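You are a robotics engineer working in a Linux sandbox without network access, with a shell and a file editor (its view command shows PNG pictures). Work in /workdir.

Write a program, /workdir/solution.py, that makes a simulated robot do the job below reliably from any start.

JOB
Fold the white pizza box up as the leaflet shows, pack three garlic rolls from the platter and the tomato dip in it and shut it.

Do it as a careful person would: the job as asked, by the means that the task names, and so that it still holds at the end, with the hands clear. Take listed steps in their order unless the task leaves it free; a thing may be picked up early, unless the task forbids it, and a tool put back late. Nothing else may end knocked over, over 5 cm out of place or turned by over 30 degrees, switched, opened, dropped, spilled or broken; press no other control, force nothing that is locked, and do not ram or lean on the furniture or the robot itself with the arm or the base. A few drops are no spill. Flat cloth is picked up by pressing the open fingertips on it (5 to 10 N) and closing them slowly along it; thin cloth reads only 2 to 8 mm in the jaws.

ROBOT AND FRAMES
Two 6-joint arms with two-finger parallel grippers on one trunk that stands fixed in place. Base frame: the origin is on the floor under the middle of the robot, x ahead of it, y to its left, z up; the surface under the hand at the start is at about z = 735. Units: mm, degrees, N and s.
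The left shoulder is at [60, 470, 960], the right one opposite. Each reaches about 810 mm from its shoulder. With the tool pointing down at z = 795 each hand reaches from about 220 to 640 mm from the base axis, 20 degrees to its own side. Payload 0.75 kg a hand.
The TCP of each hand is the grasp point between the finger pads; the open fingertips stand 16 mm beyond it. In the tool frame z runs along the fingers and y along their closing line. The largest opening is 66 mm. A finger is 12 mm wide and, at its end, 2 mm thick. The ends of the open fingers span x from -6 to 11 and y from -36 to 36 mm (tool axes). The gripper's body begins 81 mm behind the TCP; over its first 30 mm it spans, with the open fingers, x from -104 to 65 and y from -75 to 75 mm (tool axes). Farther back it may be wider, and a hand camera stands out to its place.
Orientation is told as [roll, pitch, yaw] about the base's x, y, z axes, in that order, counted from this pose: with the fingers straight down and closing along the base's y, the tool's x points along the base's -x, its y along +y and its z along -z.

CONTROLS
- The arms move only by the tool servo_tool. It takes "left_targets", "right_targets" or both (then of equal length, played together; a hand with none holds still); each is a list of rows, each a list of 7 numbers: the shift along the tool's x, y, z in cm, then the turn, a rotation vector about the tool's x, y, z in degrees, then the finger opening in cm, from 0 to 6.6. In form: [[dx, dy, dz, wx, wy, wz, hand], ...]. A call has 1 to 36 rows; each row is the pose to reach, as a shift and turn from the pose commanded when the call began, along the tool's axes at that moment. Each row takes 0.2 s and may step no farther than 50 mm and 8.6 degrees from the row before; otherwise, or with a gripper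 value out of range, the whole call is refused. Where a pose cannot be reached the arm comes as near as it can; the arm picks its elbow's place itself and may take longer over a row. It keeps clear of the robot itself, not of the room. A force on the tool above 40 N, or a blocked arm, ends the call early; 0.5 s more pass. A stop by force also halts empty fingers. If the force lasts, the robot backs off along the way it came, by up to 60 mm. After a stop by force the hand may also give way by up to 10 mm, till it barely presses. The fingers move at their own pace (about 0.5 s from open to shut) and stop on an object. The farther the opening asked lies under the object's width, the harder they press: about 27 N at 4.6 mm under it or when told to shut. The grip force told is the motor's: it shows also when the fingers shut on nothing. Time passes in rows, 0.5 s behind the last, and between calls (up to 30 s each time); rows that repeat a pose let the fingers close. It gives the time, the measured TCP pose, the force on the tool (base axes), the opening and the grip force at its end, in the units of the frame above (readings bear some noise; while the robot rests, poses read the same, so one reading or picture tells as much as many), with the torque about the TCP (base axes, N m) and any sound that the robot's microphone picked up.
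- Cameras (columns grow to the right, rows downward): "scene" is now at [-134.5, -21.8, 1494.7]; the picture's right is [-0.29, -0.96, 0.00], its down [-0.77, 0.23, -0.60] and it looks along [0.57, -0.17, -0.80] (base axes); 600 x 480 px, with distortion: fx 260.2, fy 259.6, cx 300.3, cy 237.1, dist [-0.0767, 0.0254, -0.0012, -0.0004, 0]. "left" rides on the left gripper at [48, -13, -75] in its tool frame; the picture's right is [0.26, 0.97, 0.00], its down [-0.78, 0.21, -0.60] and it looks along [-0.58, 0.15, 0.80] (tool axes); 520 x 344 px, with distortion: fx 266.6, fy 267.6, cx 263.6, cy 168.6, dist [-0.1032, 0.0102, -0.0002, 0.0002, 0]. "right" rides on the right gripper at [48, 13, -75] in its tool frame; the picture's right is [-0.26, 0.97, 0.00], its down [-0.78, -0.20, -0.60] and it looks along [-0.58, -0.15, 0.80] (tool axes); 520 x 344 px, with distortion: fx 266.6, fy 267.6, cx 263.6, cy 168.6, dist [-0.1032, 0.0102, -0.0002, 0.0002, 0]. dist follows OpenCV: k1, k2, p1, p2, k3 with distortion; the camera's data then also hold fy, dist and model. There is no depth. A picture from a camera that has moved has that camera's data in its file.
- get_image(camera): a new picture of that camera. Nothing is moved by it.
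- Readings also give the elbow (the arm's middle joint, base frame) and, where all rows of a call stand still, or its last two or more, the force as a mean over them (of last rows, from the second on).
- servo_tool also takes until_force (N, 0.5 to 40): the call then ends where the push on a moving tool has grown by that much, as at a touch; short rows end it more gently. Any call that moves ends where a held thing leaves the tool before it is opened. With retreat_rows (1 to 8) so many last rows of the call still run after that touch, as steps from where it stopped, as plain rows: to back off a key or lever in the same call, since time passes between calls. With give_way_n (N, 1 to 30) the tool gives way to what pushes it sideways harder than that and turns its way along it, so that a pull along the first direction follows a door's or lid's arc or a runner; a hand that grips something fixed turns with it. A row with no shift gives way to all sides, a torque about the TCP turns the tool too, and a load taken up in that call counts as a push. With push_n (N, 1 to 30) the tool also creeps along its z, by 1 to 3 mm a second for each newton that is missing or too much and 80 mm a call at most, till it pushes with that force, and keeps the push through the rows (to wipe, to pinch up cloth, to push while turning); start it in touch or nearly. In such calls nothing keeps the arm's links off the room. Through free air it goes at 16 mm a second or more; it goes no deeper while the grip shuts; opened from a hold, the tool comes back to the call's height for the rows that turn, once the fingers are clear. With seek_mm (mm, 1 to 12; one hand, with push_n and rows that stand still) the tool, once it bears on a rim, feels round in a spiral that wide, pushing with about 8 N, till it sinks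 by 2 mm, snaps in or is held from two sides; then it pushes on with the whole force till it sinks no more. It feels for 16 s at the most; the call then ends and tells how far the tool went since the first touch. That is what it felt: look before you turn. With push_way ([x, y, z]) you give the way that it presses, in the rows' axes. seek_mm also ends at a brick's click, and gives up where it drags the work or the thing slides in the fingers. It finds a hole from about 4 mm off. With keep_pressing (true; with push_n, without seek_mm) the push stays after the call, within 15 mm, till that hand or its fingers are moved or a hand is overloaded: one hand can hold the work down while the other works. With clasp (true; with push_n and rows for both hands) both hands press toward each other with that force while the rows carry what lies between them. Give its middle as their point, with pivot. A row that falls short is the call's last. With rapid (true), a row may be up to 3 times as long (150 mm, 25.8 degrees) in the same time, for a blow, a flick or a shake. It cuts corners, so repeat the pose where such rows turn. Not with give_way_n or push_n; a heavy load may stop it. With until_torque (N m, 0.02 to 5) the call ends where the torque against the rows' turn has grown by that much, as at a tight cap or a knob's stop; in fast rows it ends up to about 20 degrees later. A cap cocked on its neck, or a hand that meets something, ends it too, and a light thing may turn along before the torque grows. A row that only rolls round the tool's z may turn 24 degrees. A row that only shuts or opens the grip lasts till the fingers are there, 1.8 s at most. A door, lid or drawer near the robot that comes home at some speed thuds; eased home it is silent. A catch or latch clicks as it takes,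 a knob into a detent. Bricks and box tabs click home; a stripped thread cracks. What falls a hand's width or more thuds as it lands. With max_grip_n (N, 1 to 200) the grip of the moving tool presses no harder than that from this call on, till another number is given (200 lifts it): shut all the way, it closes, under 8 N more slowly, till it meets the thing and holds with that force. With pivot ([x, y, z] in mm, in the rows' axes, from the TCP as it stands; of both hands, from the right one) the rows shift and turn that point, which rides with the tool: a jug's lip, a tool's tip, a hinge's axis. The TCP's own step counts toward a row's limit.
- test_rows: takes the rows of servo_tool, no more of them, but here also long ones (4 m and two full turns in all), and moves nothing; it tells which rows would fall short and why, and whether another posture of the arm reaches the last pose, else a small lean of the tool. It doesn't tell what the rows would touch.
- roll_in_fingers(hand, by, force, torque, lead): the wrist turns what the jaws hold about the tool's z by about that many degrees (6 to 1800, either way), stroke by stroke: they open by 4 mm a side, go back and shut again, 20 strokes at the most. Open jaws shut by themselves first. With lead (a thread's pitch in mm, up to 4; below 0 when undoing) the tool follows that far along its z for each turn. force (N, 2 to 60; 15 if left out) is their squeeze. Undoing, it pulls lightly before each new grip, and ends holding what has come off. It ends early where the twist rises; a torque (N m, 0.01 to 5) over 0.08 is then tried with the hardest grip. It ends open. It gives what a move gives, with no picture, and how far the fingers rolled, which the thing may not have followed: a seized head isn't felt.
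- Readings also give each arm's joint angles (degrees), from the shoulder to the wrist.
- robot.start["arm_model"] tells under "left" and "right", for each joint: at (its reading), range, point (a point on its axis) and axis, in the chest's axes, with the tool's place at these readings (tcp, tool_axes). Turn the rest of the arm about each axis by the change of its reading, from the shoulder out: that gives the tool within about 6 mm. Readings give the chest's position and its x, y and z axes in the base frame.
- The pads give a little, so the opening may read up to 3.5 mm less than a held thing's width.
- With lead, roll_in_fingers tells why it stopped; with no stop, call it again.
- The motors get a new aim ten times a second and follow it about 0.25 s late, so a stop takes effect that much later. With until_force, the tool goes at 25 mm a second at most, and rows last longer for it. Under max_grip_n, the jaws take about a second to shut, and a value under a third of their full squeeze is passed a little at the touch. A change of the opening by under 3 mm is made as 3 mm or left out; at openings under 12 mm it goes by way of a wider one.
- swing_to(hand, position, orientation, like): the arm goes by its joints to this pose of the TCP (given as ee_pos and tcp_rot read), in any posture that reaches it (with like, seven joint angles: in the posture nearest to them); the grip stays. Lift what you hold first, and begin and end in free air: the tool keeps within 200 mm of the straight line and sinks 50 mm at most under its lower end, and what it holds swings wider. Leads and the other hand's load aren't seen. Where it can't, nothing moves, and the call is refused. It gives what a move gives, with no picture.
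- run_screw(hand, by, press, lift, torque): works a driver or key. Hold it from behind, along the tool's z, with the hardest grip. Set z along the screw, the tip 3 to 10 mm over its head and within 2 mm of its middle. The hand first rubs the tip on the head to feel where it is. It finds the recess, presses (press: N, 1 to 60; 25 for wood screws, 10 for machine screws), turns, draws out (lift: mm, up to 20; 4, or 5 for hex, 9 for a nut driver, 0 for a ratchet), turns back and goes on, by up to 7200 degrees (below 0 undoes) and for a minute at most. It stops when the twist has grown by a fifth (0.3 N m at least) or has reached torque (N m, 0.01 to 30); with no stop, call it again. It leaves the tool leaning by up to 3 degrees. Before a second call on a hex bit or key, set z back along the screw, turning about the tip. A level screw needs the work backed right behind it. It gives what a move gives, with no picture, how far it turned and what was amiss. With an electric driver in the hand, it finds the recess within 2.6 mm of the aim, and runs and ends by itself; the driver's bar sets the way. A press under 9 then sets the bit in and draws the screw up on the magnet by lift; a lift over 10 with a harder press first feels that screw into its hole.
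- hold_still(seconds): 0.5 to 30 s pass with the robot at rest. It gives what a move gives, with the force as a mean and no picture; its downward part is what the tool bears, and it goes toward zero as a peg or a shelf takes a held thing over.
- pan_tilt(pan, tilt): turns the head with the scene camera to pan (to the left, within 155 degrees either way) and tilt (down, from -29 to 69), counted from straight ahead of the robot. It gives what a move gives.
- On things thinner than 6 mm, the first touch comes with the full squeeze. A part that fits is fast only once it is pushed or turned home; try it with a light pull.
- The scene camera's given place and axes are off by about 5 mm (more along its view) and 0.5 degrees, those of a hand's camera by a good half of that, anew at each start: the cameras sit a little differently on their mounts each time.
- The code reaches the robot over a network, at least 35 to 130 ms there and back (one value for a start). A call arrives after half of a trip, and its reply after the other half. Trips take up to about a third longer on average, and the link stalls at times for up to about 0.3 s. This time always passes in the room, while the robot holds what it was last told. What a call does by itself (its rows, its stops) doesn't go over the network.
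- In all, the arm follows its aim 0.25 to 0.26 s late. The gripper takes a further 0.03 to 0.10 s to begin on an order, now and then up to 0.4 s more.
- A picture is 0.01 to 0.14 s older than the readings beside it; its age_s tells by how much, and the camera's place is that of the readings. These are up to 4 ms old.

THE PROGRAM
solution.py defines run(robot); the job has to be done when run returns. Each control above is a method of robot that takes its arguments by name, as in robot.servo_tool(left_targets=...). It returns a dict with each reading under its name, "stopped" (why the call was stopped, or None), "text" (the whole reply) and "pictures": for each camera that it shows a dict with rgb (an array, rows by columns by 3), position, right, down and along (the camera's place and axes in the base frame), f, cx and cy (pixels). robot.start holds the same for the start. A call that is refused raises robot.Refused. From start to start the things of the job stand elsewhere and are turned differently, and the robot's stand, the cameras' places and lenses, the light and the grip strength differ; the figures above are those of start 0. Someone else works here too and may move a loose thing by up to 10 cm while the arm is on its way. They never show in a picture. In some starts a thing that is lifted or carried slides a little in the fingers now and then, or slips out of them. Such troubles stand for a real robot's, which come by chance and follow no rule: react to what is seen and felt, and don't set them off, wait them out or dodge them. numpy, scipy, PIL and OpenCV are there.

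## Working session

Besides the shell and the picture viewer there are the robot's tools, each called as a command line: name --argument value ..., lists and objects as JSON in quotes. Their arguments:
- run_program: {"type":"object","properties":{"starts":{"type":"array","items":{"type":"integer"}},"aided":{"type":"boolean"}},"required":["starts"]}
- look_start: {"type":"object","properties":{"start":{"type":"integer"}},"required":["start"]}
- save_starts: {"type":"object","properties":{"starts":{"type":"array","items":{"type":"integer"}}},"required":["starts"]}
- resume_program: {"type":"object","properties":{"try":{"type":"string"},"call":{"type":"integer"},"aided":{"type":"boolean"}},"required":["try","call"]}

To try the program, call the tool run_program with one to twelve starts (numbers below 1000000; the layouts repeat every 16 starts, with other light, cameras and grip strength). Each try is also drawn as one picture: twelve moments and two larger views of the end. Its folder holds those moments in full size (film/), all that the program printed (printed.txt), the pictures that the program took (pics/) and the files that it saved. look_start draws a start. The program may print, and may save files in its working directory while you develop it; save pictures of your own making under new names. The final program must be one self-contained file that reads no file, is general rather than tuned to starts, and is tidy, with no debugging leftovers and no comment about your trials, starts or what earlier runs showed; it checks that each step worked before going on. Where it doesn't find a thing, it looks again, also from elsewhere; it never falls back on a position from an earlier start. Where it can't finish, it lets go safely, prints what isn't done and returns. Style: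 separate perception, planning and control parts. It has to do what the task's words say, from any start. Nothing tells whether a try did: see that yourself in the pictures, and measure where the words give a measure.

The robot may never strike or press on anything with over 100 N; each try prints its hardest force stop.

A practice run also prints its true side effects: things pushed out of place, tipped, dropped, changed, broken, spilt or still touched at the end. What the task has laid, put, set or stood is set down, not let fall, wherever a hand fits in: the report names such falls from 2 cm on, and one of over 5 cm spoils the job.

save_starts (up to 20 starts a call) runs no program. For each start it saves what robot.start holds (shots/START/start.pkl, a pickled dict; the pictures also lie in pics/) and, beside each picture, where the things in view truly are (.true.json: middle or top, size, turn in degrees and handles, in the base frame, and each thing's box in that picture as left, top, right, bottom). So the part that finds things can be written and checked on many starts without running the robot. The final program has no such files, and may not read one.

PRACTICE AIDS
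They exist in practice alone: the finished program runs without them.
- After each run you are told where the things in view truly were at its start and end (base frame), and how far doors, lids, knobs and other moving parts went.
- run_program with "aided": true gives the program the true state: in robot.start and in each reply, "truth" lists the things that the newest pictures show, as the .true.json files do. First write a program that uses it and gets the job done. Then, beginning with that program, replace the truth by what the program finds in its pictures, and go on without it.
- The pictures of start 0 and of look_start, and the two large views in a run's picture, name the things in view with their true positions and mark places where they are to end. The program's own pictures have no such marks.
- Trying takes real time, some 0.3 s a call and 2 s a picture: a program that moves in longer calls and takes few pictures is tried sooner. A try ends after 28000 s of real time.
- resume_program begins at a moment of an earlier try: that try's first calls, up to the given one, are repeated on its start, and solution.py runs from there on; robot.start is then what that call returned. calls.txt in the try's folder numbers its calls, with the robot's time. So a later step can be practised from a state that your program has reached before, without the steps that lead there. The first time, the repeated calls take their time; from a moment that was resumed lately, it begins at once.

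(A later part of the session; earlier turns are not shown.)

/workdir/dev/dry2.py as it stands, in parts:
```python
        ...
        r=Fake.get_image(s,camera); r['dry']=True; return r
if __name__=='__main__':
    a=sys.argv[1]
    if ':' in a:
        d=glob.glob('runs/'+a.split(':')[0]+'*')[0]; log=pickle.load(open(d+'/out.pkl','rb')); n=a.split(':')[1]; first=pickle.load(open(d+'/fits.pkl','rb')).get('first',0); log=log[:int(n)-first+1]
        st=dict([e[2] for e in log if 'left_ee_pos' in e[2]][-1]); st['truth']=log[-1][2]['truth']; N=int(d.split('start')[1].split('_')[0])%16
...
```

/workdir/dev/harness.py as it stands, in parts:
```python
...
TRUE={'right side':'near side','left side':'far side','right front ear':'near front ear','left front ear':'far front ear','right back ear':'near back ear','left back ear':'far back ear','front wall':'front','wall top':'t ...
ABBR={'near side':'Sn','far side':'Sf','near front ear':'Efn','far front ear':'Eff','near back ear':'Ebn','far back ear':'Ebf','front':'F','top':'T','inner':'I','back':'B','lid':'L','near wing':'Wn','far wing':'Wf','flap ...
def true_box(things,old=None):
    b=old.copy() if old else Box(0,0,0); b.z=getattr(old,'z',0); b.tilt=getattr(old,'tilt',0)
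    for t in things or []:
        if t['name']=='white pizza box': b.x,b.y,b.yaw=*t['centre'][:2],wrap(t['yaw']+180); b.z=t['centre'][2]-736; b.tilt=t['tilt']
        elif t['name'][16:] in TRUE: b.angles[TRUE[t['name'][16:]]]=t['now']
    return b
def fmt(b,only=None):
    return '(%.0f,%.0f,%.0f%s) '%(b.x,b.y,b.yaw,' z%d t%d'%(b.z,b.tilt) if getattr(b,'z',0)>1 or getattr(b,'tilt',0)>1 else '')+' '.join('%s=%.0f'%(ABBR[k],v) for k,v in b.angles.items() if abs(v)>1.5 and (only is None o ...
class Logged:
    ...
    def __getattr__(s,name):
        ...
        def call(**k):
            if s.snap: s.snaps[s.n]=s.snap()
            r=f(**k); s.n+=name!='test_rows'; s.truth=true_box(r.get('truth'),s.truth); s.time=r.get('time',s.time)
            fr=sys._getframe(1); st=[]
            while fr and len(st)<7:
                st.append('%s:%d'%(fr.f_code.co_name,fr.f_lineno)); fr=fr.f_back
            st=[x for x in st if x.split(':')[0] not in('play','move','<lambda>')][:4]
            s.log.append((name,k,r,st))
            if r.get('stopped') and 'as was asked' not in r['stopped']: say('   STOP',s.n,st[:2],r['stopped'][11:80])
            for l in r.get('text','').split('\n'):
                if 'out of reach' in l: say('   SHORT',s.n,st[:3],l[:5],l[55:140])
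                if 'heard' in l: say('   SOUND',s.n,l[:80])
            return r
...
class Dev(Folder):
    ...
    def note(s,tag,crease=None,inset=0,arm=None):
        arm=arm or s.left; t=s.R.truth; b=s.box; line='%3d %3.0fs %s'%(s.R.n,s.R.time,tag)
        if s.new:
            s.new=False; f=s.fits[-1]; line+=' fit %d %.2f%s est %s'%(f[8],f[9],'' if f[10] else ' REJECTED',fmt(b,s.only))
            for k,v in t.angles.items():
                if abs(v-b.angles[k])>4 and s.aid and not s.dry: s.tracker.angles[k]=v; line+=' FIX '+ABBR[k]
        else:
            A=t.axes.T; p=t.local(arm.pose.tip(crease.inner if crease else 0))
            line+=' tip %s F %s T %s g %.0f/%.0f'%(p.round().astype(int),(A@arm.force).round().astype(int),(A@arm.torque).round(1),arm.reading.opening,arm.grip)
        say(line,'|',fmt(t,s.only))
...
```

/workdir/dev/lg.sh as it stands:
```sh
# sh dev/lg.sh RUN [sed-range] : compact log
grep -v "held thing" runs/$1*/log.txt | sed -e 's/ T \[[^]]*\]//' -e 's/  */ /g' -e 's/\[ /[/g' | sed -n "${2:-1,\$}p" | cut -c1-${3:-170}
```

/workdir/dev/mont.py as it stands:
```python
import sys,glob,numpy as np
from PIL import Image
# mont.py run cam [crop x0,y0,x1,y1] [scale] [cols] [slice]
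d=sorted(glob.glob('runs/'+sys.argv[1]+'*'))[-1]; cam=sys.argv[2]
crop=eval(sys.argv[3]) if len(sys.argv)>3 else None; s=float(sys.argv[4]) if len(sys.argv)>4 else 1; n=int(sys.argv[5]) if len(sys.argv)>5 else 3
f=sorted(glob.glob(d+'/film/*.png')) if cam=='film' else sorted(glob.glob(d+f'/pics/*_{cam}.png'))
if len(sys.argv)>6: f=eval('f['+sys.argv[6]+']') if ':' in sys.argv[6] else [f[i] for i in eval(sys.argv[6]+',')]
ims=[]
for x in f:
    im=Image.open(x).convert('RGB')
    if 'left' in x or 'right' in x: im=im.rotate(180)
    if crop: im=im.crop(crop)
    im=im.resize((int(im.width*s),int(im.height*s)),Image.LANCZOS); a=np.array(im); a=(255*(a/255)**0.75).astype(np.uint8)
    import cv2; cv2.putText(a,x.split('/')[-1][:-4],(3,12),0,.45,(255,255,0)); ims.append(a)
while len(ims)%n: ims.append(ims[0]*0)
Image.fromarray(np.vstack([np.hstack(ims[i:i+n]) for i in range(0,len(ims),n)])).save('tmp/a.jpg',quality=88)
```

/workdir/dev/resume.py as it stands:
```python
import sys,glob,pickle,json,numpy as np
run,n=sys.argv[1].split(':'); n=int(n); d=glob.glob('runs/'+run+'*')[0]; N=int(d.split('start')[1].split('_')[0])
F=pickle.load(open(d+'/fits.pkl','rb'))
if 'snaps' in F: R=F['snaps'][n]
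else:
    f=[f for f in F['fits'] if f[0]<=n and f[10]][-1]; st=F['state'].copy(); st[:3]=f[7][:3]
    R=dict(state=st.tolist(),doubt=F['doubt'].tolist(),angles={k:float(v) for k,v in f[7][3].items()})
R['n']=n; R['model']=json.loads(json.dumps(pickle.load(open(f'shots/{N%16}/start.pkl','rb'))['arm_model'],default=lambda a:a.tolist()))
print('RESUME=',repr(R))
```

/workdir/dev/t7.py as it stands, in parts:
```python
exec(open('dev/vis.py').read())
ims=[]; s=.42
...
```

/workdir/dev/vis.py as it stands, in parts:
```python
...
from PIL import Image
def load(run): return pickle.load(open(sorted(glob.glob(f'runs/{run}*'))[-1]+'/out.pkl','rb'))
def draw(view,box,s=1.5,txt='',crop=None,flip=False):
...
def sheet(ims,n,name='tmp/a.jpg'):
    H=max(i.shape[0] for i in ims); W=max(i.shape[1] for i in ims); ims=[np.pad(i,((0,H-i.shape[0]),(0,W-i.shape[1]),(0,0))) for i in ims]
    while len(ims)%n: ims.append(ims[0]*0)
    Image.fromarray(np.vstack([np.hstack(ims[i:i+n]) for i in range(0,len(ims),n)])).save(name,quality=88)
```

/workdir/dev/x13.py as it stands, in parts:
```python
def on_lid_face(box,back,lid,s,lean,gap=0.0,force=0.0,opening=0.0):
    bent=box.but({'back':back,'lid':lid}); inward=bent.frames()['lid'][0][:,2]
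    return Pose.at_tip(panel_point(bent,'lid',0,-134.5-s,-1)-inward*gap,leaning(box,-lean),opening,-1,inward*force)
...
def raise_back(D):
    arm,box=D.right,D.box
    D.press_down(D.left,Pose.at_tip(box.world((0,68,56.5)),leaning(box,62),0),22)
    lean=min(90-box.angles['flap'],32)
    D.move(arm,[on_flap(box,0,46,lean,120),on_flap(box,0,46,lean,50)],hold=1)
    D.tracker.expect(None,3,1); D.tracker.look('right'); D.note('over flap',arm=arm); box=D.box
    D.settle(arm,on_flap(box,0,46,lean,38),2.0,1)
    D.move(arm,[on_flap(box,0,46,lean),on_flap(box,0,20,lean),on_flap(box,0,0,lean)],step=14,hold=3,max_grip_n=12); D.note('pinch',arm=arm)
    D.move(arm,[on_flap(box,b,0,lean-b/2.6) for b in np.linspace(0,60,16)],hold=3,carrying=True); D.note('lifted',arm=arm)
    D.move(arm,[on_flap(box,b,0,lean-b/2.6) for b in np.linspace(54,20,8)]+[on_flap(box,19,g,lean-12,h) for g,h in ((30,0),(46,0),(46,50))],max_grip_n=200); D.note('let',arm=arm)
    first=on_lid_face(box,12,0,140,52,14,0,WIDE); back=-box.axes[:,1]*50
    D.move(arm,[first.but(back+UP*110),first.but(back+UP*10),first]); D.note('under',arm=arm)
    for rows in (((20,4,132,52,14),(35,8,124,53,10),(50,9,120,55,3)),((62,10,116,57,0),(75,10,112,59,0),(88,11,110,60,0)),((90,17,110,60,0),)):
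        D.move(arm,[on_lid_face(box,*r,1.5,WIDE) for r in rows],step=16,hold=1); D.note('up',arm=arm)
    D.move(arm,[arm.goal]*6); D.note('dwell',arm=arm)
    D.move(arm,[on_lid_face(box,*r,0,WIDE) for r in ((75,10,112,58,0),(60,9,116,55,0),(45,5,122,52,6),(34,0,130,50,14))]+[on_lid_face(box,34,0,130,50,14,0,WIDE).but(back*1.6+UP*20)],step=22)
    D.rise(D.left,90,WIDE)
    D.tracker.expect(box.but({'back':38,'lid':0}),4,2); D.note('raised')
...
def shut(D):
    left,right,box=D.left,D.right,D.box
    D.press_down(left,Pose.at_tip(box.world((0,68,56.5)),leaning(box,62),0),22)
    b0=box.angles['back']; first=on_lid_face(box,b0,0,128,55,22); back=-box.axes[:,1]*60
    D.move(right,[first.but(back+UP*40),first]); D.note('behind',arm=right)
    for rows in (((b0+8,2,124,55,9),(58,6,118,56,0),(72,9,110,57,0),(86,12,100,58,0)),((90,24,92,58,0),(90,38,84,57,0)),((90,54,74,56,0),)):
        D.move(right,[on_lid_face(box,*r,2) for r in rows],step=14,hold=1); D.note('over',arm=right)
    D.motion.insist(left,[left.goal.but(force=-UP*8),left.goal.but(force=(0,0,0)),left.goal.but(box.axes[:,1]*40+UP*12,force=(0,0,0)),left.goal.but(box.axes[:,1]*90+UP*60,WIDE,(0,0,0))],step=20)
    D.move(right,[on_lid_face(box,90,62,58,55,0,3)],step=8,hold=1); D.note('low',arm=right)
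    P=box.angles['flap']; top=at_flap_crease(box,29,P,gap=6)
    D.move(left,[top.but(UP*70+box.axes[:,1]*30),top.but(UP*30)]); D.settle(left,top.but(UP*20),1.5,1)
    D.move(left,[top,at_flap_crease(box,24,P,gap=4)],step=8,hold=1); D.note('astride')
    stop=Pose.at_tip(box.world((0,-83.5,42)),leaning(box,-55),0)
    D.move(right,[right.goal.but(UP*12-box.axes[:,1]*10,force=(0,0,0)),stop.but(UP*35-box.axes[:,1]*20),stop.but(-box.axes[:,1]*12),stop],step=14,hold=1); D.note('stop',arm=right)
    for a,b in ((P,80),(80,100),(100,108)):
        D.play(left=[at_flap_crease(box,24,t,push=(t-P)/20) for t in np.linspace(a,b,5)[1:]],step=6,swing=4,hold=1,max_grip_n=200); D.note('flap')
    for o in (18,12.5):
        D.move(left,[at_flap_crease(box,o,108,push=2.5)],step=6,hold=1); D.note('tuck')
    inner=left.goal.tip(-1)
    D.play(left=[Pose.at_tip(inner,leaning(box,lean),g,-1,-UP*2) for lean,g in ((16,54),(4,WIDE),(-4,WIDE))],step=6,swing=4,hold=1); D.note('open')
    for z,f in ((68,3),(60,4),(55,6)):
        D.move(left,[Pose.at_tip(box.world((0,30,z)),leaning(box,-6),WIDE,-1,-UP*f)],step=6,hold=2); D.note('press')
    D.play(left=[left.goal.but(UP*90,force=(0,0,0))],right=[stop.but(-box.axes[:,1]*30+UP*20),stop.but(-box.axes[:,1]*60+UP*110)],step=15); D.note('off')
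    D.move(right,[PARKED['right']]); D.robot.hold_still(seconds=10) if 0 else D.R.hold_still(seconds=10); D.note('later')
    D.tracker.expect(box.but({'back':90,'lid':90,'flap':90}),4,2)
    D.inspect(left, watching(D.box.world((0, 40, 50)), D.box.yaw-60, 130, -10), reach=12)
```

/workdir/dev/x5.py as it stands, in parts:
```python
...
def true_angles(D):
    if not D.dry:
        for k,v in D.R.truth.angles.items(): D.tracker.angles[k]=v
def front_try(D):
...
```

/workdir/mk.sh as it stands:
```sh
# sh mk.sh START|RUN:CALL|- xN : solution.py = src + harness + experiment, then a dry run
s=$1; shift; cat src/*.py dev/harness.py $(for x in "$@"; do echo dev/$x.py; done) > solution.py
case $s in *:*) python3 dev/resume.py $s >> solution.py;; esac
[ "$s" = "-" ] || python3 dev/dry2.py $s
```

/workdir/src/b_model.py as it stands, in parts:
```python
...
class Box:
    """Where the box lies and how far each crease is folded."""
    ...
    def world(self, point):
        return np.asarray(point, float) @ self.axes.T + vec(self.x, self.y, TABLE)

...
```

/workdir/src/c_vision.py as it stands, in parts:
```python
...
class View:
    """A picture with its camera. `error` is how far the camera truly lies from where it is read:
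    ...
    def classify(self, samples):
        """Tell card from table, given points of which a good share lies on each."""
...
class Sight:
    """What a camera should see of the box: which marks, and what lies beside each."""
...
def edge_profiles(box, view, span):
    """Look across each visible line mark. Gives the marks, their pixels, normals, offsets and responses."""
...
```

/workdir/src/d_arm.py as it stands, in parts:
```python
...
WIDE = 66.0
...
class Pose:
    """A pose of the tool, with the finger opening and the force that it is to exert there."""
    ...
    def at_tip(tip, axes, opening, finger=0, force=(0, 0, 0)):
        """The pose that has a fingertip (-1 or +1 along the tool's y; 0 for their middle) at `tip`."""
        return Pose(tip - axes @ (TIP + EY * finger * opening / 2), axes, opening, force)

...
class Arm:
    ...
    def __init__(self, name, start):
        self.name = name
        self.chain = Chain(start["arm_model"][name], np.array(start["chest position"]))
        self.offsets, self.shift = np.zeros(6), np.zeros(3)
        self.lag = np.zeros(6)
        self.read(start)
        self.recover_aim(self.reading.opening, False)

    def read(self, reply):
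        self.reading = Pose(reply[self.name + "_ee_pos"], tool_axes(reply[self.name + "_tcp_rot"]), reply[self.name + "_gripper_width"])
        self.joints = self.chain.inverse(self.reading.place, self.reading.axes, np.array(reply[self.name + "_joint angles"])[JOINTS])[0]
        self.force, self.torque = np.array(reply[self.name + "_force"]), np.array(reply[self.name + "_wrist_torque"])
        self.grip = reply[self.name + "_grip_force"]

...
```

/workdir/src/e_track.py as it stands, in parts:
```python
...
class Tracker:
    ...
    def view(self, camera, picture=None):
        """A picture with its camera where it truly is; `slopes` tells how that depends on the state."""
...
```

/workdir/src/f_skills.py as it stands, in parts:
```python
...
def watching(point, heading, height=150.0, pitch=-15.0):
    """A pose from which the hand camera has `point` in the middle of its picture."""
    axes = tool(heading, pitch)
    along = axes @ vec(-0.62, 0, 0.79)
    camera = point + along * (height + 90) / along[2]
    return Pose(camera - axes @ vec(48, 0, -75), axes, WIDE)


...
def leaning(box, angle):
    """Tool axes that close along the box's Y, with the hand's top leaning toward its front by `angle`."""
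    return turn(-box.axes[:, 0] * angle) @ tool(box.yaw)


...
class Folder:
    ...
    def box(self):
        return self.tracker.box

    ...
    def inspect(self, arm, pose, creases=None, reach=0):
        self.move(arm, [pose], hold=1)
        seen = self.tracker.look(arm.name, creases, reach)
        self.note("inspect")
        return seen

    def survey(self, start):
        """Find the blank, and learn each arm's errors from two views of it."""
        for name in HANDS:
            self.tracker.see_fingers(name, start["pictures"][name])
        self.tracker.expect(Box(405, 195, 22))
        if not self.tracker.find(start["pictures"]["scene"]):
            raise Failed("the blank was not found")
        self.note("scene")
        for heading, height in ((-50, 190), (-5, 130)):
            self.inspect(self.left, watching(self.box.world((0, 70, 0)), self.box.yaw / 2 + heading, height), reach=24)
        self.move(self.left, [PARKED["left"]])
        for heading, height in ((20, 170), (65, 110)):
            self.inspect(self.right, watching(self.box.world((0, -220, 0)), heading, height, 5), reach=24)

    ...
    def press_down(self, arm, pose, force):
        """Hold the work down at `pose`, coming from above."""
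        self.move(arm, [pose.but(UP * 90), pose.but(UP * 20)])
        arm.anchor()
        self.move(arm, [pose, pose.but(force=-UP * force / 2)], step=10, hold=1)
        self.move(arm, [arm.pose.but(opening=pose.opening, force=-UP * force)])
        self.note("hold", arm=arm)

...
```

```bash
cd /workdir && sh dev/lg.sh 040
```

```text
302 568s inspect fit 98 0.52 est (377,318,0) Wf=33 Wn=34 FIX F FIX T FIX I FIX Sn | (386,318,0) Wf=33 Wn=34
305 575s hold tip [-6 -284 3] F [0 1 22] g 0/26 | (386,318,0) Wf=33 Wn=34
306 575s held fit 88 0.52 est (376,319,0) Wf=33 Wn=34 | (386,318,0) Wf=33 Wn=34
309 583s push 91 r30 tip [39 -204 37] F [8 -4 -3] g 66/0 | (383,318,0) Wf=93 Wn=34
310 585s push 141 r30 tip [29 -203 22] F [2 1 5] g 38/1 | (380,319,1) Wf=142 Wn=34
311 586s press 159 r33 tip [25 -203 15] F [3 -1 3] g 31/2 | (380,319,1) Wf=159 Wn=34
312 588s press 172 r34 tip [21 -202 8] F [4 -1 7] g 31/1 | (380,319,1) Wf=172 Wn=34
315 593s set fit 19 0.30 REJECTED est (376,319,0) Wf=91 Wn=34 FIX Wf | (380,319,1) Wf=98 Wn=34
318 600s push 94 r36 tip [-48 -208 43] F [-6 2 -1] g 66/0 | (381,318,0 z2 t1) L=-2 P=2 Wf=98 Wn=92
319 603s push 136 r36 tip [-37 -208 28] F [-4 2 4] g 39/1 | (381,319,0) P=2 Wf=98 Wn=136
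320 604s press 153 r37 tip [-33 -208 20] F [-3 2 3] g 32/1 | (381,319,0) P=2 Wf=98 Wn=153
321 605s press 166 r37 tip [-30 -208 12] F [-2 1 3] g 32/0 | (381,319,0) P=2 Wf=98 Wn=166
322 606s press 171 r37 tip [-30 -207 9] F [-2 0 6] g 32/0 | (381,319,0) P=2 Wf=98 Wn=172
325 612s set fit 70 0.72 est (375,319,0) Wf=98 Wn=98 | (381,319,0) P=2 Wf=98 Wn=99
329 623s hover flap fit 53 0.91 est (376,319,1) Wf=98 Wn=98 | (381,318,1) Wf=98 Wn=99
332 627s down tip [-7 -273 2] F [0 -1 25] g 66/0 | (381,318,1) Wf=98 Wn=99
333 629s squeeze tip [-3 -275 2] F [7 -10 23] g 55/7 | (381,318,0) Wf=98 Wn=99
335 633s lean 12 p26 tip [-3 -275 2] F [8 -11 23] g 54/14 | (380,319,0) P=20 Wf=98 Wn=99
336 635s lean 20 p26 tip [-3 -275 2] F [7 -10 25] g 53/14 | (380,319,0) P=30 Wf=98 Wn=99
337 638s lean 28 p27 tip [-7 -283 2] F [5 -11 22] g 46/10 | (381,324,0) P=34 Wf=98 Wn=99
340 642s set fit 50 0.89 est (375,331,-0) P=14 Wf=98 Wn=98 | (380,330,0) P=14 Wf=98 Wn=99
343 647s down tip [-5 -271 2] F [2 -5 26] g 65/0 | (380,330,0) P=14 Wf=98 Wn=99
344 649s squeeze tip [-5 -271 2] F [5 -9 26] g 58/12 | (380,330,0) P=15 Wf=98 Wn=99
345 651s lean 18 p22 tip [-6 -271 2] F [4 -7 28] g 55/12 | (380,330,0) P=39 Wf=98 Wn=99
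346 653s lean 36 p27 tip [-7 -276 3] F [3 -9 18] g 47/9 | (380,332,0) P=60 Wf=98 Wn=99
347 655s lean 54 p29 tip [-5 -286 4] F [4 -9 24] g 40/12 | (380,343,-1) P=69 Wf=98 Wn=99
350 661s set fit 39 0.74 est (373,345,-1) P=35 Wf=98 Wn=98 | (380,346,-1) P=32 Wf=98 Wn=99
353 667s down tip [-4 -274 2] F [4 -7 23] g 57/0 | (380,346,-1) P=32 Wf=98 Wn=99
354 668s squeeze tip [-4 -274 2] F [1 -1 28] g 35/4 | (380,346,-1) P=54 Wf=98 Wn=99
355 670s lean 16 p25 tip [-4 -274 2] F [3 -4 24] g 23/0 | (380,346,-1) P=87 Wf=98 Wn=99
356 673s close tip [-5 -274 2] F [6 -9 24] g 14/0 | (380,346,-1) P=99 Wf=98 Wn=99
359 677s set fit 43 0.81 est (374,354,-1) P=53 Wf=98 Wn=98 | (380,355,-1) P=51 Wf=98 Wn=99
360 680s MARK tip [0 -312 113] F [0 -1 -1] g 66/0 | (380,355,-1) P=51 Wf=98 Wn=99
362 683s inspect fit 110 0.50 est (372,353,-0) P=53 Wf=98 Wn=98 | (380,355,-1) P=51 Wf=98 Wn=99
365 691s pinch tip [-89 6 23] F [1 1 4] g 2/33 | (379,355,-1 z2 t1) P=51 Wf=98 Wn=99
366 694s carried tip [-87 6 23] F [-2 3 10] g 2/33 | (391,203,-1 z2 t1) P=51 Wf=98 Wn=99
369 700s inspect fit 118 0.53 est (385,205,-0) P=53 Wf=98 Wn=98 | (391,203,-1) P=51 Wf=98 Wn=99
372 707s hold tip [-8 70 54] F [-1 -1 22] g 0/23 | (391,203,-1) P=51 Wf=98 Wn=99
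374 710s over flap fit 51 0.56 est (384,203,-0) P=53 Wf=98 Wn=98 FIX T FIX I FIX Eff | (391,203,-1) P=51 Wf=98 Wn=99
376 716s pinch tip [-3 -293 15] F [-3 -2 1] g 2/14 | (391,203,-1) P=57 Wf=98 Wn=99
377 720s lifted tip [-4 -196 189] F [-5 -7 -1] g 2/15 | (391,203,-1 z3 t2) L=13 P=24 Wf=98 Wn=99
378 724s let tip [-2 -303 128] F [2 3 -2] g 46/0 | (391,203,-1) P=44 Wf=98 Wn=99
379 726s under tip [-6 -251 54] F [-2 -2 2] g 66/0 | (391,203,-1) P=44 Wf=98 Wn=99
380 729s up tip [-3 -163 173] F [-3 -3 2] g 66/0 | (391,203,-1 z2 t1) L=10 P=44 Wf=98 Wn=99
381 732s up tip [-4 -51 206] F [-3 -5 4] g 66/0 | (391,203,-1) L=6 P=-3 Wf=98 Wn=99
382 733s up tip [-4 -34 202] F [-2 -5 5] g 66/0 | (391,203,-1) L=13 P=-16 Wf=98 Wn=99
383 735s dwell tip [-4 -34 202] F [-2 -3 4] g 66/0 | (391,203,-1) L=13 P=-16 Wf=98 Wn=99
385 741s raised tip [-10 69 145] F [0 -1 -3] g 66/0 | (391,205,-1) P=12 Wf=98 Wn=99
387 744s inspect fit 87 0.44 REJECTED est (384,203,-0) P=12 Wf=98 Wn=99 | (391,205,-1) P=12 Wf=98 Wn=99
387 744s MARK tip [-101 32 141] F [-2 3 -1] g 66/0 | (391,205,-1) P=12 Wf=98 Wn=99
390 751s hold tip [-8 67 53] F [-1 2 25] g 0/25 | (391,205,-1) P=12 Wf=98 Wn=99
 STOP 391 ['shut:1345', 'run:1380'] row 8 (right hand): the force on the tool passed its limit at 49 N (t
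392 754s behind tip [14 -281 30] F [2 4 2] g 0/0 | (391,205,-1) P=12 Wf=98 Wn=99
393 759s over tip [-2 -77 165] F [-3 -4 1] g 0/0 | (391,205,-1) L=5 P=12 Wf=98 Wn=99
394 761s over tip [2 -38 134] F [-3 -6 3] g 0/0 | (391,205,-1) B=90 L=27 P=12 Wf=98 Wn=99
395 762s over tip [0 -29 111] F [-4 -5 3] g 0/0 | (391,205,-1) B=90 L=42 P=12 Wf=98 Wn=99
397 766s low tip [-3 -36 94] F [0 -2 3] g 0/0 | (392,205,-1) B=90 L=48 P=12 Wf=98 Wn=99
400 773s astride tip [-2 145 113] F [3 -3 -1] g 66/0 | (389,110,2) B=86 L=81 P=-23 Wf=98 Wn=99
401 776s stop tip [2 -5 58] F [-2 -5 5] g 0/0 | (393,121,1) B=90 L=89 P=-20 Wf=98 Wn=99
402 779s flap tip [-10 128 96] F [3 -2 -2] g 55/0 | (393,121,1) B=90 L=89 P=-20 Wf=98 Wn=99
403 780s flap tip [-8 120 95] F [2 0 -1] g 47/0 | (393,122,1) B=90 L=89 P=-20 Wf=98 Wn=99
404 782s flap tip [-9 116 96] F [1 0 2] g 44/0 | (393,122,1) B=90 L=89 P=-20 Wf=98 Wn=99
405 784s tuck tip [-7 124 80] F [0 0 1] g 44/0 | (393,122,1) B=90 L=89 P=-20 Wf=98 Wn=99
406 785s tuck tip [-8 126 69] F [0 0 1] g 44/0 | (393,122,1) B=90 L=89 P=-20 Wf=98 Wn=99
407 788s open tip [-8 144 80] F [-2 1 0] g 66/0 | (393,122,1) B=90 L=89 P=-20 Wf=98 Wn=99
408 789s press tip [-6 143 69] F [-1 2 1] g 66/0 | (393,122,1) B=90 L=89 P=-13 Wf=98 Wn=99
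409 791s press tip [-4 143 62] F [3 0 2] g 66/0 | (393,122,2) B=90 L=88 Wf=98 Wn=99
410 792s press tip [-7 144 54] F [1 0 4] g 66/0 | (393,123,2) B=90 L=88 P=17 Wf=98 Wn=99
411 795s off tip [0 152 149] F [0 0 -2] g 66/0 | (385,111,1) B=58 L=56 P=-2 Wf=98 Wn=99
413 809s later tip [0 150 150] F [1 -1 -1] g 66/0 | (385,112,1) B=58 L=55 P=-2 Wf=98 Wn=99
415 812s inspect fit 18 0.09 REJECTED est (384,203,-0) B=90 L=90 P=90 Wf=98 Wn=99 FIX B FIX L FIX P | (385,112,1) B=58 L=55 P=-2 Wf=98 Wn=99
```

```bash
cd /workdir
python3 - <<'E'
s=open('dev/harness.py').read()
s=s.replace("b.tilt=getattr(old,'tilt',0)\n","b.tilt=getattr(old,'tilt',0); b.fresh=set()\n")
s=s.replace("b.angles[TRUE[t['name'][16:]]]=t['now']","b.angles[TRUE[t['name'][16:]]]=t['now']; b.fresh.add(TRUE[t['name'][16:]])")
s=s.replace("'%s=%.0f'%(ABBR[k],v)","'%s%s%.0f'%(ABBR[k],'=' if k in getattr(b,'fresh',[k]) else '~',v)")
s=s.replace("if abs(v-b.angles[k])>4 and s.aid","if k in t.fresh and abs(v-b.angles[k])>4 and s.aid")
open('dev/harness.py','w').write(s)
s=open('dev/x5.py').read()
s=s.replace("for k,v in D.R.truth.angles.items(): D.tracker.angles[k]=v","for k in D.R.truth.fresh: D.tracker.angles[k]=D.R.truth.angles[k]")
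open('dev/x5.py','w').write(s)
s=open('dev/x13.py').read()
s=s.replace("((20,4,132,52,14),(35,8,124,53,10),(50,9,120,55,3)),((62,10,116,57,0),(75,10,112,59,0),(88,11,110,60,0)),((90,17,110,60,0),)","((20,4,141,52,10),(35,8,141,53,6),(50,9,141,55,2)),((62,10,141,58,0),(75,10,141,61,0),(88,11,141,64,0)),((90,17,141,64,0),)")
s=s.replace("((75,10,112,58,0),(60,9,116,55,0),(45,5,122,52,6),(34,0,130,50,14))]+[on_lid_face(box,34,0,130,","((75,10,141,61,0),(60,9,141,58,0),(45,5,141,55,6),(34,0,141,52,14))]+[on_lid_face(box,34,0,141,")
s=s.replace("D.note('behind',arm=right)","D.note('behind',arm=right)")
s=s.replace("    D.press_down(left,Pose.at_tip(box.world((0,68,56.5)),leaning(box,62),0),22)\n    b0","    D.press_down(left,Pose.at_tip(box.world((0,68,56.5)),leaning(box,62),0),22); D.tracker.view('scene')\n    b0")
s=s.replace("    D.press_down(D.left,Pose.at_tip(box.world((0,68,56.5)),leaning(box,62),0),22)\n","    D.press_down(D.left,Pose.at_tip(box.world((0,68,56.5)),leaning(box,62),0),22)\n")
s=s.replace("D.note('over flap',arm=arm); box=D.box","D.note('over flap',arm=arm); box=D.box; D.tracker.view('scene')")
s=s.replace("D.note('low',arm=right)","D.tracker.view('scene'); D.note('low',arm=right)").replace("D.note('astride')","D.tracker.view('left'); D.tracker.view('scene'); D.note('astride')").replace("D.note('tuck')","D.tracker.view('left'); D.tracker.view('scene'); D.note('tuck')")
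open('dev/x13.py','w').write(s)
E
cat > dev/x14.py <<'E'
@guarded
def run(D):
    true_angles(D); D.only=['back','lid','flap','far wing','near wing']
    D.inspect(D.left, watching(D.box.world((0, -20, 0)), 0, 150, -10), reach=24)
    raise_back(D); true_angles(D)
    D.inspect(D.left, watching(D.box.world((0, 0, 0)), -20, 150, -10), reach=12); D.note('MARK')
    shut(D)
E
sh mk.sh 040_start4:368 x5 x7 x11 x13 x14 2>&1 | grep -v table
```

```text
dry ok 42 calls
```

resume_program --try "040_start4" --call 368 --aided true

```text
start 4: the program ran to its end; ended at 812 s after 56 calls; force stops 0; side effects: none; picture: runs/041_start4/film.png
truly, at the start (base frame, mm): white pizza box middle [407.0, 173.0, 736.0], turned -178.0 degrees; garlic roll middle [378.0, -264.0, 760.0], turned -163.0 degrees; white pizza box inside top [407.0, 172.0, 738.0], turned -178.0 degrees; garlic roll middle [452.0, -295.0, 760.0], turned -123.0 degrees; garlic roll middle [305.0, -233.0, 760.0], turned 157.0 degrees; tomato dip middle [525.0, -326.0, 760.0], turned -113.0 degrees; white pizza box right back ear middle [303.0, 62.0, 736.0], turned to 0.0 degrees (shut 90.0, open 0.0); white pizza box back wall middle [411.0, 65.0, 736.0], turned to -0.0 degrees (shut 90.0, open 0.0); white pizza box right lid wing middle [318.0, -45.0, 736.0], turned to 0.0 degrees (shut 90.0, open 0.0); white pizza box lid middle [415.0, -38.0, 736.0], turned to 0.0 degrees (shut 90.0, open 0.0); white pizza box right side middle [299.0, 169.0, 736.0], turned to -0.0 degrees (shut 90.0, open 0.0); platter middle [415.0, -280.0, 741.0], turned -113.0 degrees; white pizza box left back ear middle [519.0, 70.0, 736.0], turned to 0.0 degrees (shut 90.0, open 0.0); white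 pizza box left lid wing middle [513.0, -37.0, 736.0], turned to 0.0 degrees (shut 90.0, open 0.0); white pizza box lid flap middle [419.0, -136.0, 736.0], turned to 0.0 degrees (shut 90.0, open 0.0); white pizza box left side middle [515.0, 178.0, 736.0], turned to -0.0 degrees (shut 90.0, open 0.0)
truly, at the end (base frame, mm): garlic roll middle [378.0, -264.0, 760.0], turned -163.0 degrees; garlic roll middle [452.0, -295.0, 760.0], turned -123.0 degrees; garlic roll middle [305.0, -233.0, 760.0], turned 157.0 degrees; tomato dip middle [525.0, -326.0, 760.0], turned -113.0 degrees; white pizza box wall top middle [390.0, 286.0, 789.0], turned to 94.6 degrees (shut 90.0, open 0.0); white pizza box front wall middle [390.0, 289.0, 763.0], turned to 89.5 degrees (shut 90.0, open 0.0); white pizza box inner wall middle [390.0, 282.0, 763.0], turned to 84.6 degrees (shut 90.0, open 0.0); white pizza box lid flap middle [390.0, 277.0, 761.0], turned to 85.1 degrees (shut 90.0, open 0.0); white pizza box lid middle [390.0, 200.0, 786.0], turned to 94.7 degrees (shut 90.0, open 0.0); white pizza box right side middle [309.0, 207.0, 763.0], turned to 91.0 degrees (shut 90.0, open 0.0); white pizza box left side middle [472.0, 208.0, 763.0], turned to 90.1 degrees (shut 90.0, open 0.0); platter middle [415.0, -280.0, 741.0], turned -113.0 degrees; white pizza box back wall middle [391.0, 124.0, 763.0], turned to 87.8 degrees (shut 90.0, open 0.0)
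truly, parts that move: white pizza box right back ear turns from 90 (shut) to 0 (open) degrees: 0 at the start, 0 to 90 on the way, 90 at the end; white pizza box back wall turns from 90 (shut) to 0 (open) degrees: -0 at the start, -0.9 to 90.5 on the way, 87.8 at the end; white pizza box right lid wing turns from 90 (shut) to 0 (open) degrees: 0 at the start, 0 to 172 on the way, 98.1 at the end; white pizza box lid turns from 90 (shut) to 0 (open) degrees: 0 at the start, -1.8 to 94.7 on the way, 94.7 at the end; white pizza box right side turns from 90 (shut) to 0 (open) degrees: -0 at the start, -0 to 91.4 on the way, 91 at the end; white pizza box left back ear turns from 90 (shut) to 0 (open) degrees: 0 at the start, 0 to 90 on the way, 89.5 at the end; white pizza box left lid wing turns from 90 (shut) to 0 (open) degrees: 0 at the start, 0 to 172 on the way, 97.6 at the end; white pizza box lid flap turns from 90 (shut) to 0 (open) degrees: 0 at the start, 0 to 99.4 on the way, 85.1 at the end
424 812s inspect fit 71 0.47 est (383,206,1) B=90 L=90 P=90 Wf=98 Wn=99 FIX L FIX P | (390,207,0) B=88 L=95 P=85 Wf=98 Wn=98
```

```bash
cd /workdir && sh dev/lg.sh 041
```

```text
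370 702s inspect fit 114 0.52 est (385,205,-0) P=51 Wf=98 Wn=99 | (391,203,-1) P~51 Wf~98 Wn=99
373 708s hold tip [-7 69 54] F [0 2 24] g 0/22 | (391,203,-1) P~51 Wf~98 Wn~99
375 711s over flap fit 59 0.63 est (385,205,-0) P=51 Wf=98 Wn=99 FIX T FIX I FIX Eff | (391,203,-1) P=51 Wf=98 Wn=99
378 718s pinch tip [-1 -292 14] F [-1 -1 2] g 2/14 | (391,203,-1) P=58 Wf=98 Wn=99
379 722s lifted tip [-5 -195 190] F [-6 -8 -2] g 2/15 | (392,203,0 z3 t2) L=12 P=24 Wf=98 Wn=99
380 725s let tip [-5 -301 126] F [2 3 -1] g 46/0 | (392,202,0) P=43 Wf=98 Wn=99
381 728s under tip [-8 -250 54] F [-2 -1 2] g 66/0 | (392,202,0) P=43 Wf=98 Wn=99
382 732s up tip [-8 -171 191] F [-3 -4 -1] g 66/0 | (392,202,0) L=10 P=43 Wf=98 Wn=99
383 734s up tip [-6 -47 227] F [-3 -5 1] g 66/0 | (392,202,0) L=10 P=43 Wf=98 Wn=99
384 735s up tip [-5 -27 222] F [-4 -6 0] g 66/0 | (392,202,0) L=15 P=43 Wf=98 Wn=99
385 737s dwell tip [-5 -26 222] F [-4 -5 1] g 66/0 | (392,202,0) L=15 P=43 Wf=98 Wn=99
387 743s raised tip [-8 71 149] F [0 0 -1] g 66/0 | (392,202,0) P=42 Wf=98 Wn=99
389 746s inspect fit 94 0.45 est (386,207,-0) B=38 P=42 Wf=98 Wn=99 | (392,202,0) P=42 Wf=98 Wn=99
389 746s MARK tip [-101 37 143] F [-1 1 0] g 66/0 | (392,202,0) P=42 Wf=98 Wn=99
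392 753s hold tip [-6 71 54] F [-3 2 24] g 0/25 | (392,202,0) P=42 Wf=98 Wn~99
394 755s behind tip [-7 -234 97] F [-3 -2 1] g 0/26 | (392,202,0) P=42 Wf=98 Wn=99
395 759s over tip [-6 -69 157] F [-2 -5 0] g 0/26 | (392,202,0) L=6 P=42 Wf=98 Wn=99
396 760s over tip [-4 -27 127] F [-3 -5 3] g 0/26 | (392,202,0) B=90 L=35 P=42 Wf=98 Wn=99
397 762s over tip [-4 -18 104] F [-3 -5 3] g 0/26 | (392,202,0) B=90 L=51 P=42 Wf=98 Wn=99
400 766s low tip [-7 -27 84] F [2 3 0] g 0/25 | (392,203,0) B=90 L=62 P=42 Wf=98 Wn=99
405 772s astride tip [-7 60 106] F [2 -2 0] g 66/0 | (392,203,0) B=90 L=66 P=42 Wf=98 Wn=99
406 776s stop tip [-3 -81 45] F [-3 -4 2] g 0/26 | (391,204,0) B=90 L=66 P=42 Wf=98 Wn=99
407 778s flap tip [-6 55 95] F [3 -1 -1] g 55/0 | (392,204,0) B=90 L=67 P=73 Wf=98 Wn=99
408 780s flap tip [-6 50 95] F [1 2 1] g 47/1 | (392,204,0) B=89 L=68 P=93 Wf=98 Wn=99
409 782s flap tip [-6 47 92] F [0 3 3] g 45/1 | (392,205,0) B=88 L=70 P=99 Wf=98 Wn=99
412 783s tuck tip [-7 51 79] F [1 2 2] g 45/1 | (392,205,0) B=88 L=76 P=99 Wf=98 Wn=99
415 785s tuck tip [-7 53 68] F [2 4 2] g 45/1 | (391,205,0) B=88 L=81 P=99 Wf=98 Wn=99
416 788s open tip [-7 66 81] F [-3 1 1] g 66/0 | (392,206,0) B=87 L=82 P=93 Wf=98 Wn=99
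417 790s press tip [-6 66 70] F [-3 3 1] g 66/0 | (393,206,0) B=87 L=88 P=91 Wf=98 Wn=98
418 791s press tip [-6 67 59] F [2 0 2] g 66/0 | (391,206,0) B=88 L=92 P=87 Wf=98 Wn=98
419 793s press tip [-7 67 54] F [1 0 7] g 66/0 | (391,207,0) B=88 L=95 P=85 Wf=98 Wn=98
420 795s off tip [-4 62 149] F [1 0 -2] g 66/0 | (390,207,0) B=88 L=95 P=85 Wf=98 Wn=98
422 809s later tip [-3 62 150] F [1 -1 -1] g 66/0 | (390,207,0) B=88 L=95 P=85 Wf=98 Wn=98
424 812s inspect fit 71 0.47 est (383,206,1) B=90 L=90 P=90 Wf=98 Wn=99 FIX L FIX P | (390,207,0) B=88 L=95 P=85 Wf=98 Wn=98
```

View /workdir/runs/041_start4/film.png

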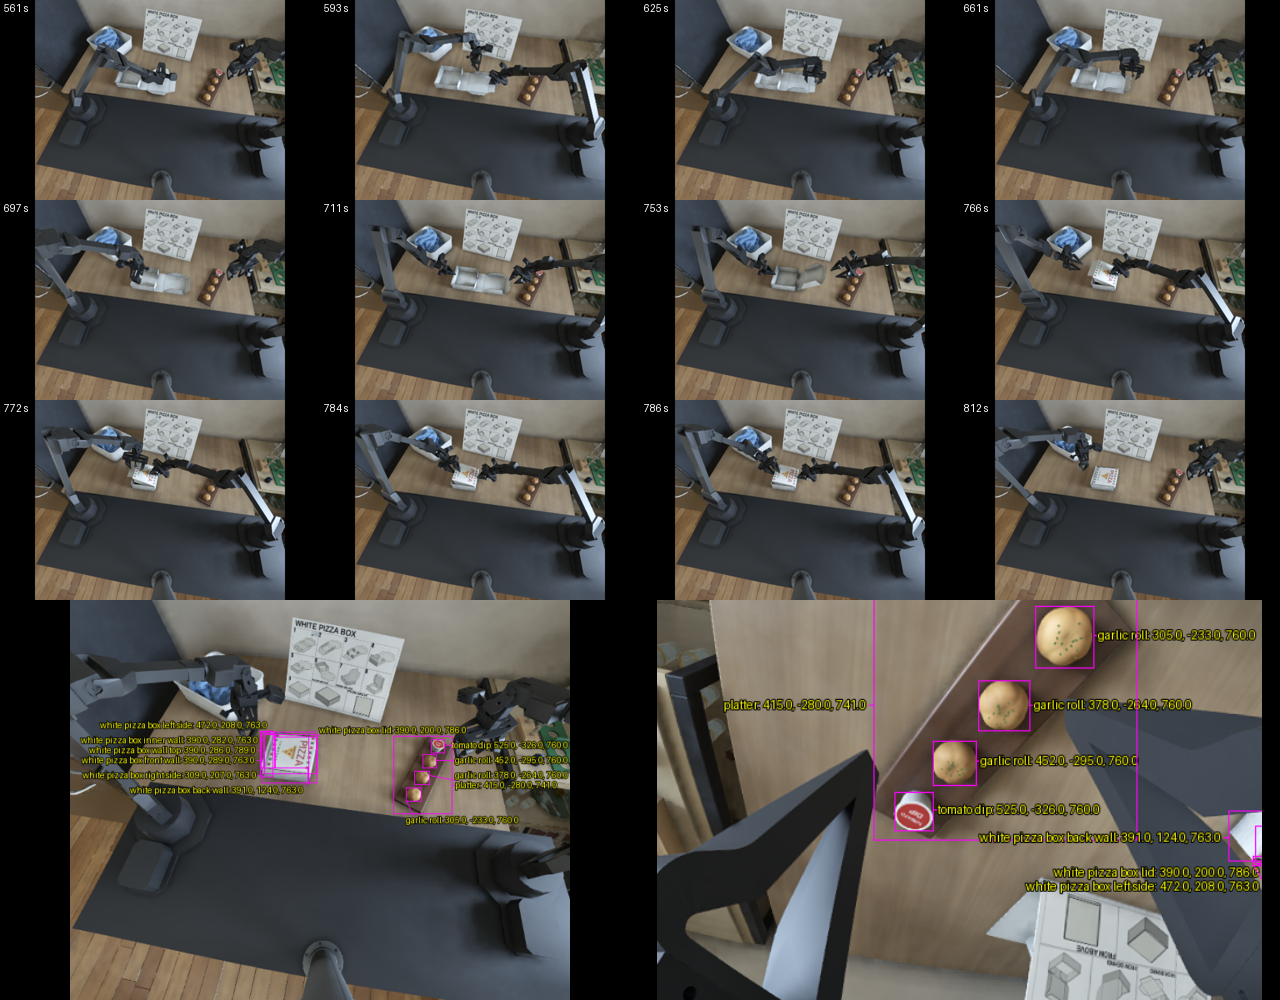

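```bash
cd /workdir
cp dev/x13.py dev/x13_ok.py; cat dev/x8.py dev/x9.py dev/x1.py dev/x2.py; python3 dev/mont.py 041 left "(0,0,520,344)" 0.8 3
```

```text
def square_side(D,name):
    arm,box=D.left,D.box
    first=at_side(box,name,82,gap=9)
    D.move(arm,[first.but(UP*(100-box.local(first.tip())[2])),first.but(UP*25)]); D.settle(arm,first,2.5,1)
    D.move(arm,[at_side(box,name,t,f) for t,f in ((82,2),(90,4),(95,6))],step=6,hold=1); D.note('square')
    D.move(arm,[at_side(box,name,88),first,first.but(UP*60)],step=12); D.note('squared')
@guarded
def run(D):
    D.inspect(D.left, watching(D.box.world((0, 60, 0)), D.box.yaw - 50, 150, -15), reach=12)
    D.press_down(D.right,floor_hold(D.box),26)
    D.tracker.expect(None, 3, 1); D.tracker.look("left")
    press_side(D,'far side'); press_side(D,'near side'); D.note('MARK'); D.fold_flat('inner',0,16); D.rise(D.right,110); D.move(D.left,[PARKED['left']]); true_angles(D)
    if D.dry: D.tracker.angles.update({k:-45 for k in PANELS if 'ear' in k.split()})
    D.fold_ears(); D.note('MARK')
@guarded
def run(D):
    true_angles(D)
    D.fold_ears(); D.note('MARK')
    D.only=['front','top','inner','far side','near side','far front ear','near front ear']; front_try(D)
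def run(robot):
    R=Logged(robot); m=Motion(R,R.start); L,Rt=m.arms['left'],m.arms['right']; b=R.truth
    def at(arm,X,Y,Z,head,pitch=0,roll=0,g=66,pic=True):
        A=b.axes@turn(UP*head)@turn(EX*roll)@tool(0,pitch); P=Pose.at_tip(b.world((X,Y,Z)),A,g)
        m.move(arm,[P]); e0=arm.miss(); m.settle(arm,P); print(arm.name[0],X,Y,Z,head,pitch,roll,e0,arm.miss(),arm.trim)
        if pic: R.get_image(camera=arm.name)
    at(L,-30,80,200,-45,-20); at(L,105,0,30,-90); at(L,105,0,70,-90,g=0); at(L,70,0,50,-90,0,35); at(L,-105,0,30,-90); at(L,-105,0,90,-90,pic=False)
    at(L,0,165,30,0); at(L,-40,150,110,0,-25); at(L,0,130,40,-90,35); at(L,0,60,120,-90,-15); at(L,-60,-100,130,-45,-10); at(L,-50,-150,50,-90); at(L,-50,250,250,-30,pic=False)
    R.get_image(camera='scene')
    at(Rt,-60,-280,200,30,-15); at(Rt,-50,-220,100,0,-15); at(Rt,-20,-290,60,80,0); at(Rt,0,-60,40,70,30); at(Rt,-30,-80,60,30,15,25,g=0)
    R.save()
@guarded
def run(D):
    D.survey(D.start); D.place(*BENCH)
    D.fold_flat('near side',-90,66); D.fold_flat('far side',-90,66); D.note('MARK')
    D.fold_flat('far side',-90,90); D.fold_flat('near side',-90,90);  D.fold_flat('inner',0,32)
    D.note('MARK'); D.fold_ears(); D.note('MARK'); D.fold_front()
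```

View /workdir/tmp/a.jpg

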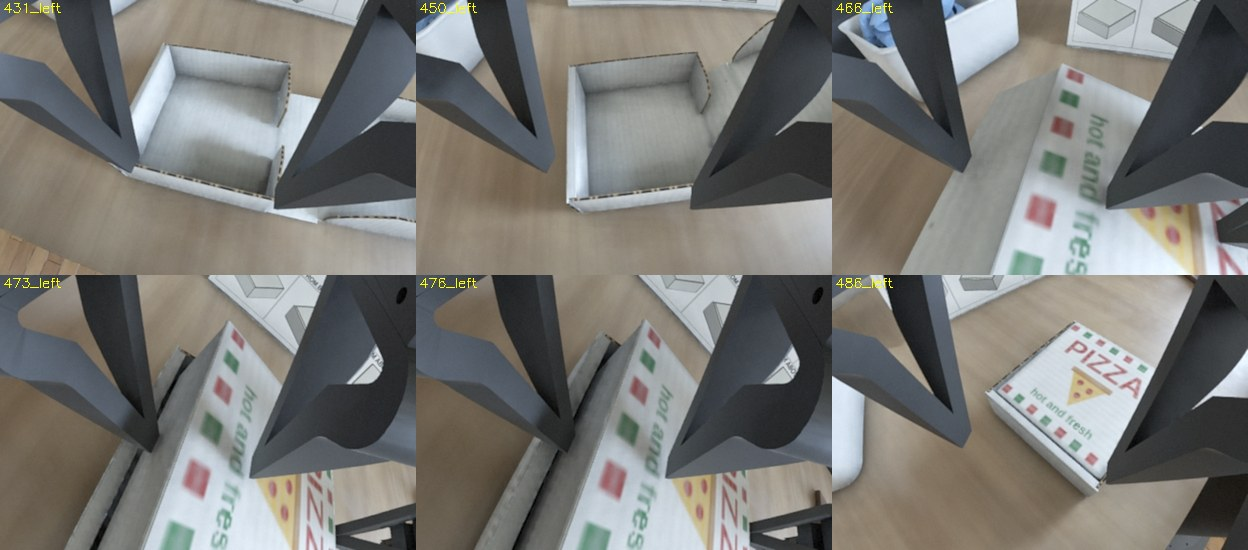

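```bash
cd /workdir && cat > dev/showfit.py <<'E'
# showfit.py RUN n1,n2,.. [scale] [cols]: fits with found (green) / missed (red) outline marks
exec(open('dev/vis.py').read())
def fits_of(run):
    d=sorted(glob.glob(f'runs/{run}*'))[-1]; log=pickle.load(open(d+'/out.pkl','rb')); F=pickle.load(open(d+'/fits.pkl','rb')); out=[]
    n=F['first']; pics={}
    for name,k,r,st in log:
        if name not in('start','test_rows'): n+=1
        for c,p in (r.get('pictures') or {}).items(): pics[n,c]=p
    for f in F['fits']:
        c=[(key,p) for key,p in pics.items() if key[0]<=f[0] and np.allclose(p['position'],f[1])]
        if c: out.append((f,c[-1][0][1],c[-1][1]))
    return out
def shown(f,cam,pic,s,box=None,err=None):
    v=View(pic,f[3],f[5] if err is None else err); b=box or Box(*f[7]); v.classify(Sight(b,v).points)
    im=draw(v,None,s,'%d %s %d %.2f'%(f[0],cam,f[8],f[9]))
    ch,lift,px,nm,off,resp,w=edge_profiles(b,v,2)
    for p,r,ww in zip(px,resp,w):
        good=r[2:-2].max()>0.4; u=((p+.5)*s-.5)*16
        cv2.circle(im,(int(u[0]),int(u[1])),18,((0,200,0) if good else (255,0,0)) if ww==1 else ((0,120,255) if good else (255,200,0)),-1,cv2.LINE_AA,4)
    return im
if __name__=='__main__':
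    ims=[]; s=float(sys.argv[1]); cols=int(sys.argv[2])
    for a in sys.argv[3:]:
        run,ns=a.split(':'); ns=eval(ns+',')
        ims+=[shown(f,c,p,s) for f,c,p in fits_of(run) if f[0] in ns]
    sheet(ims,cols)
E
python3 dev/showfit.py 1.25 2 041:370,389,424 040:306,315,362
```

```text
(no output)
```

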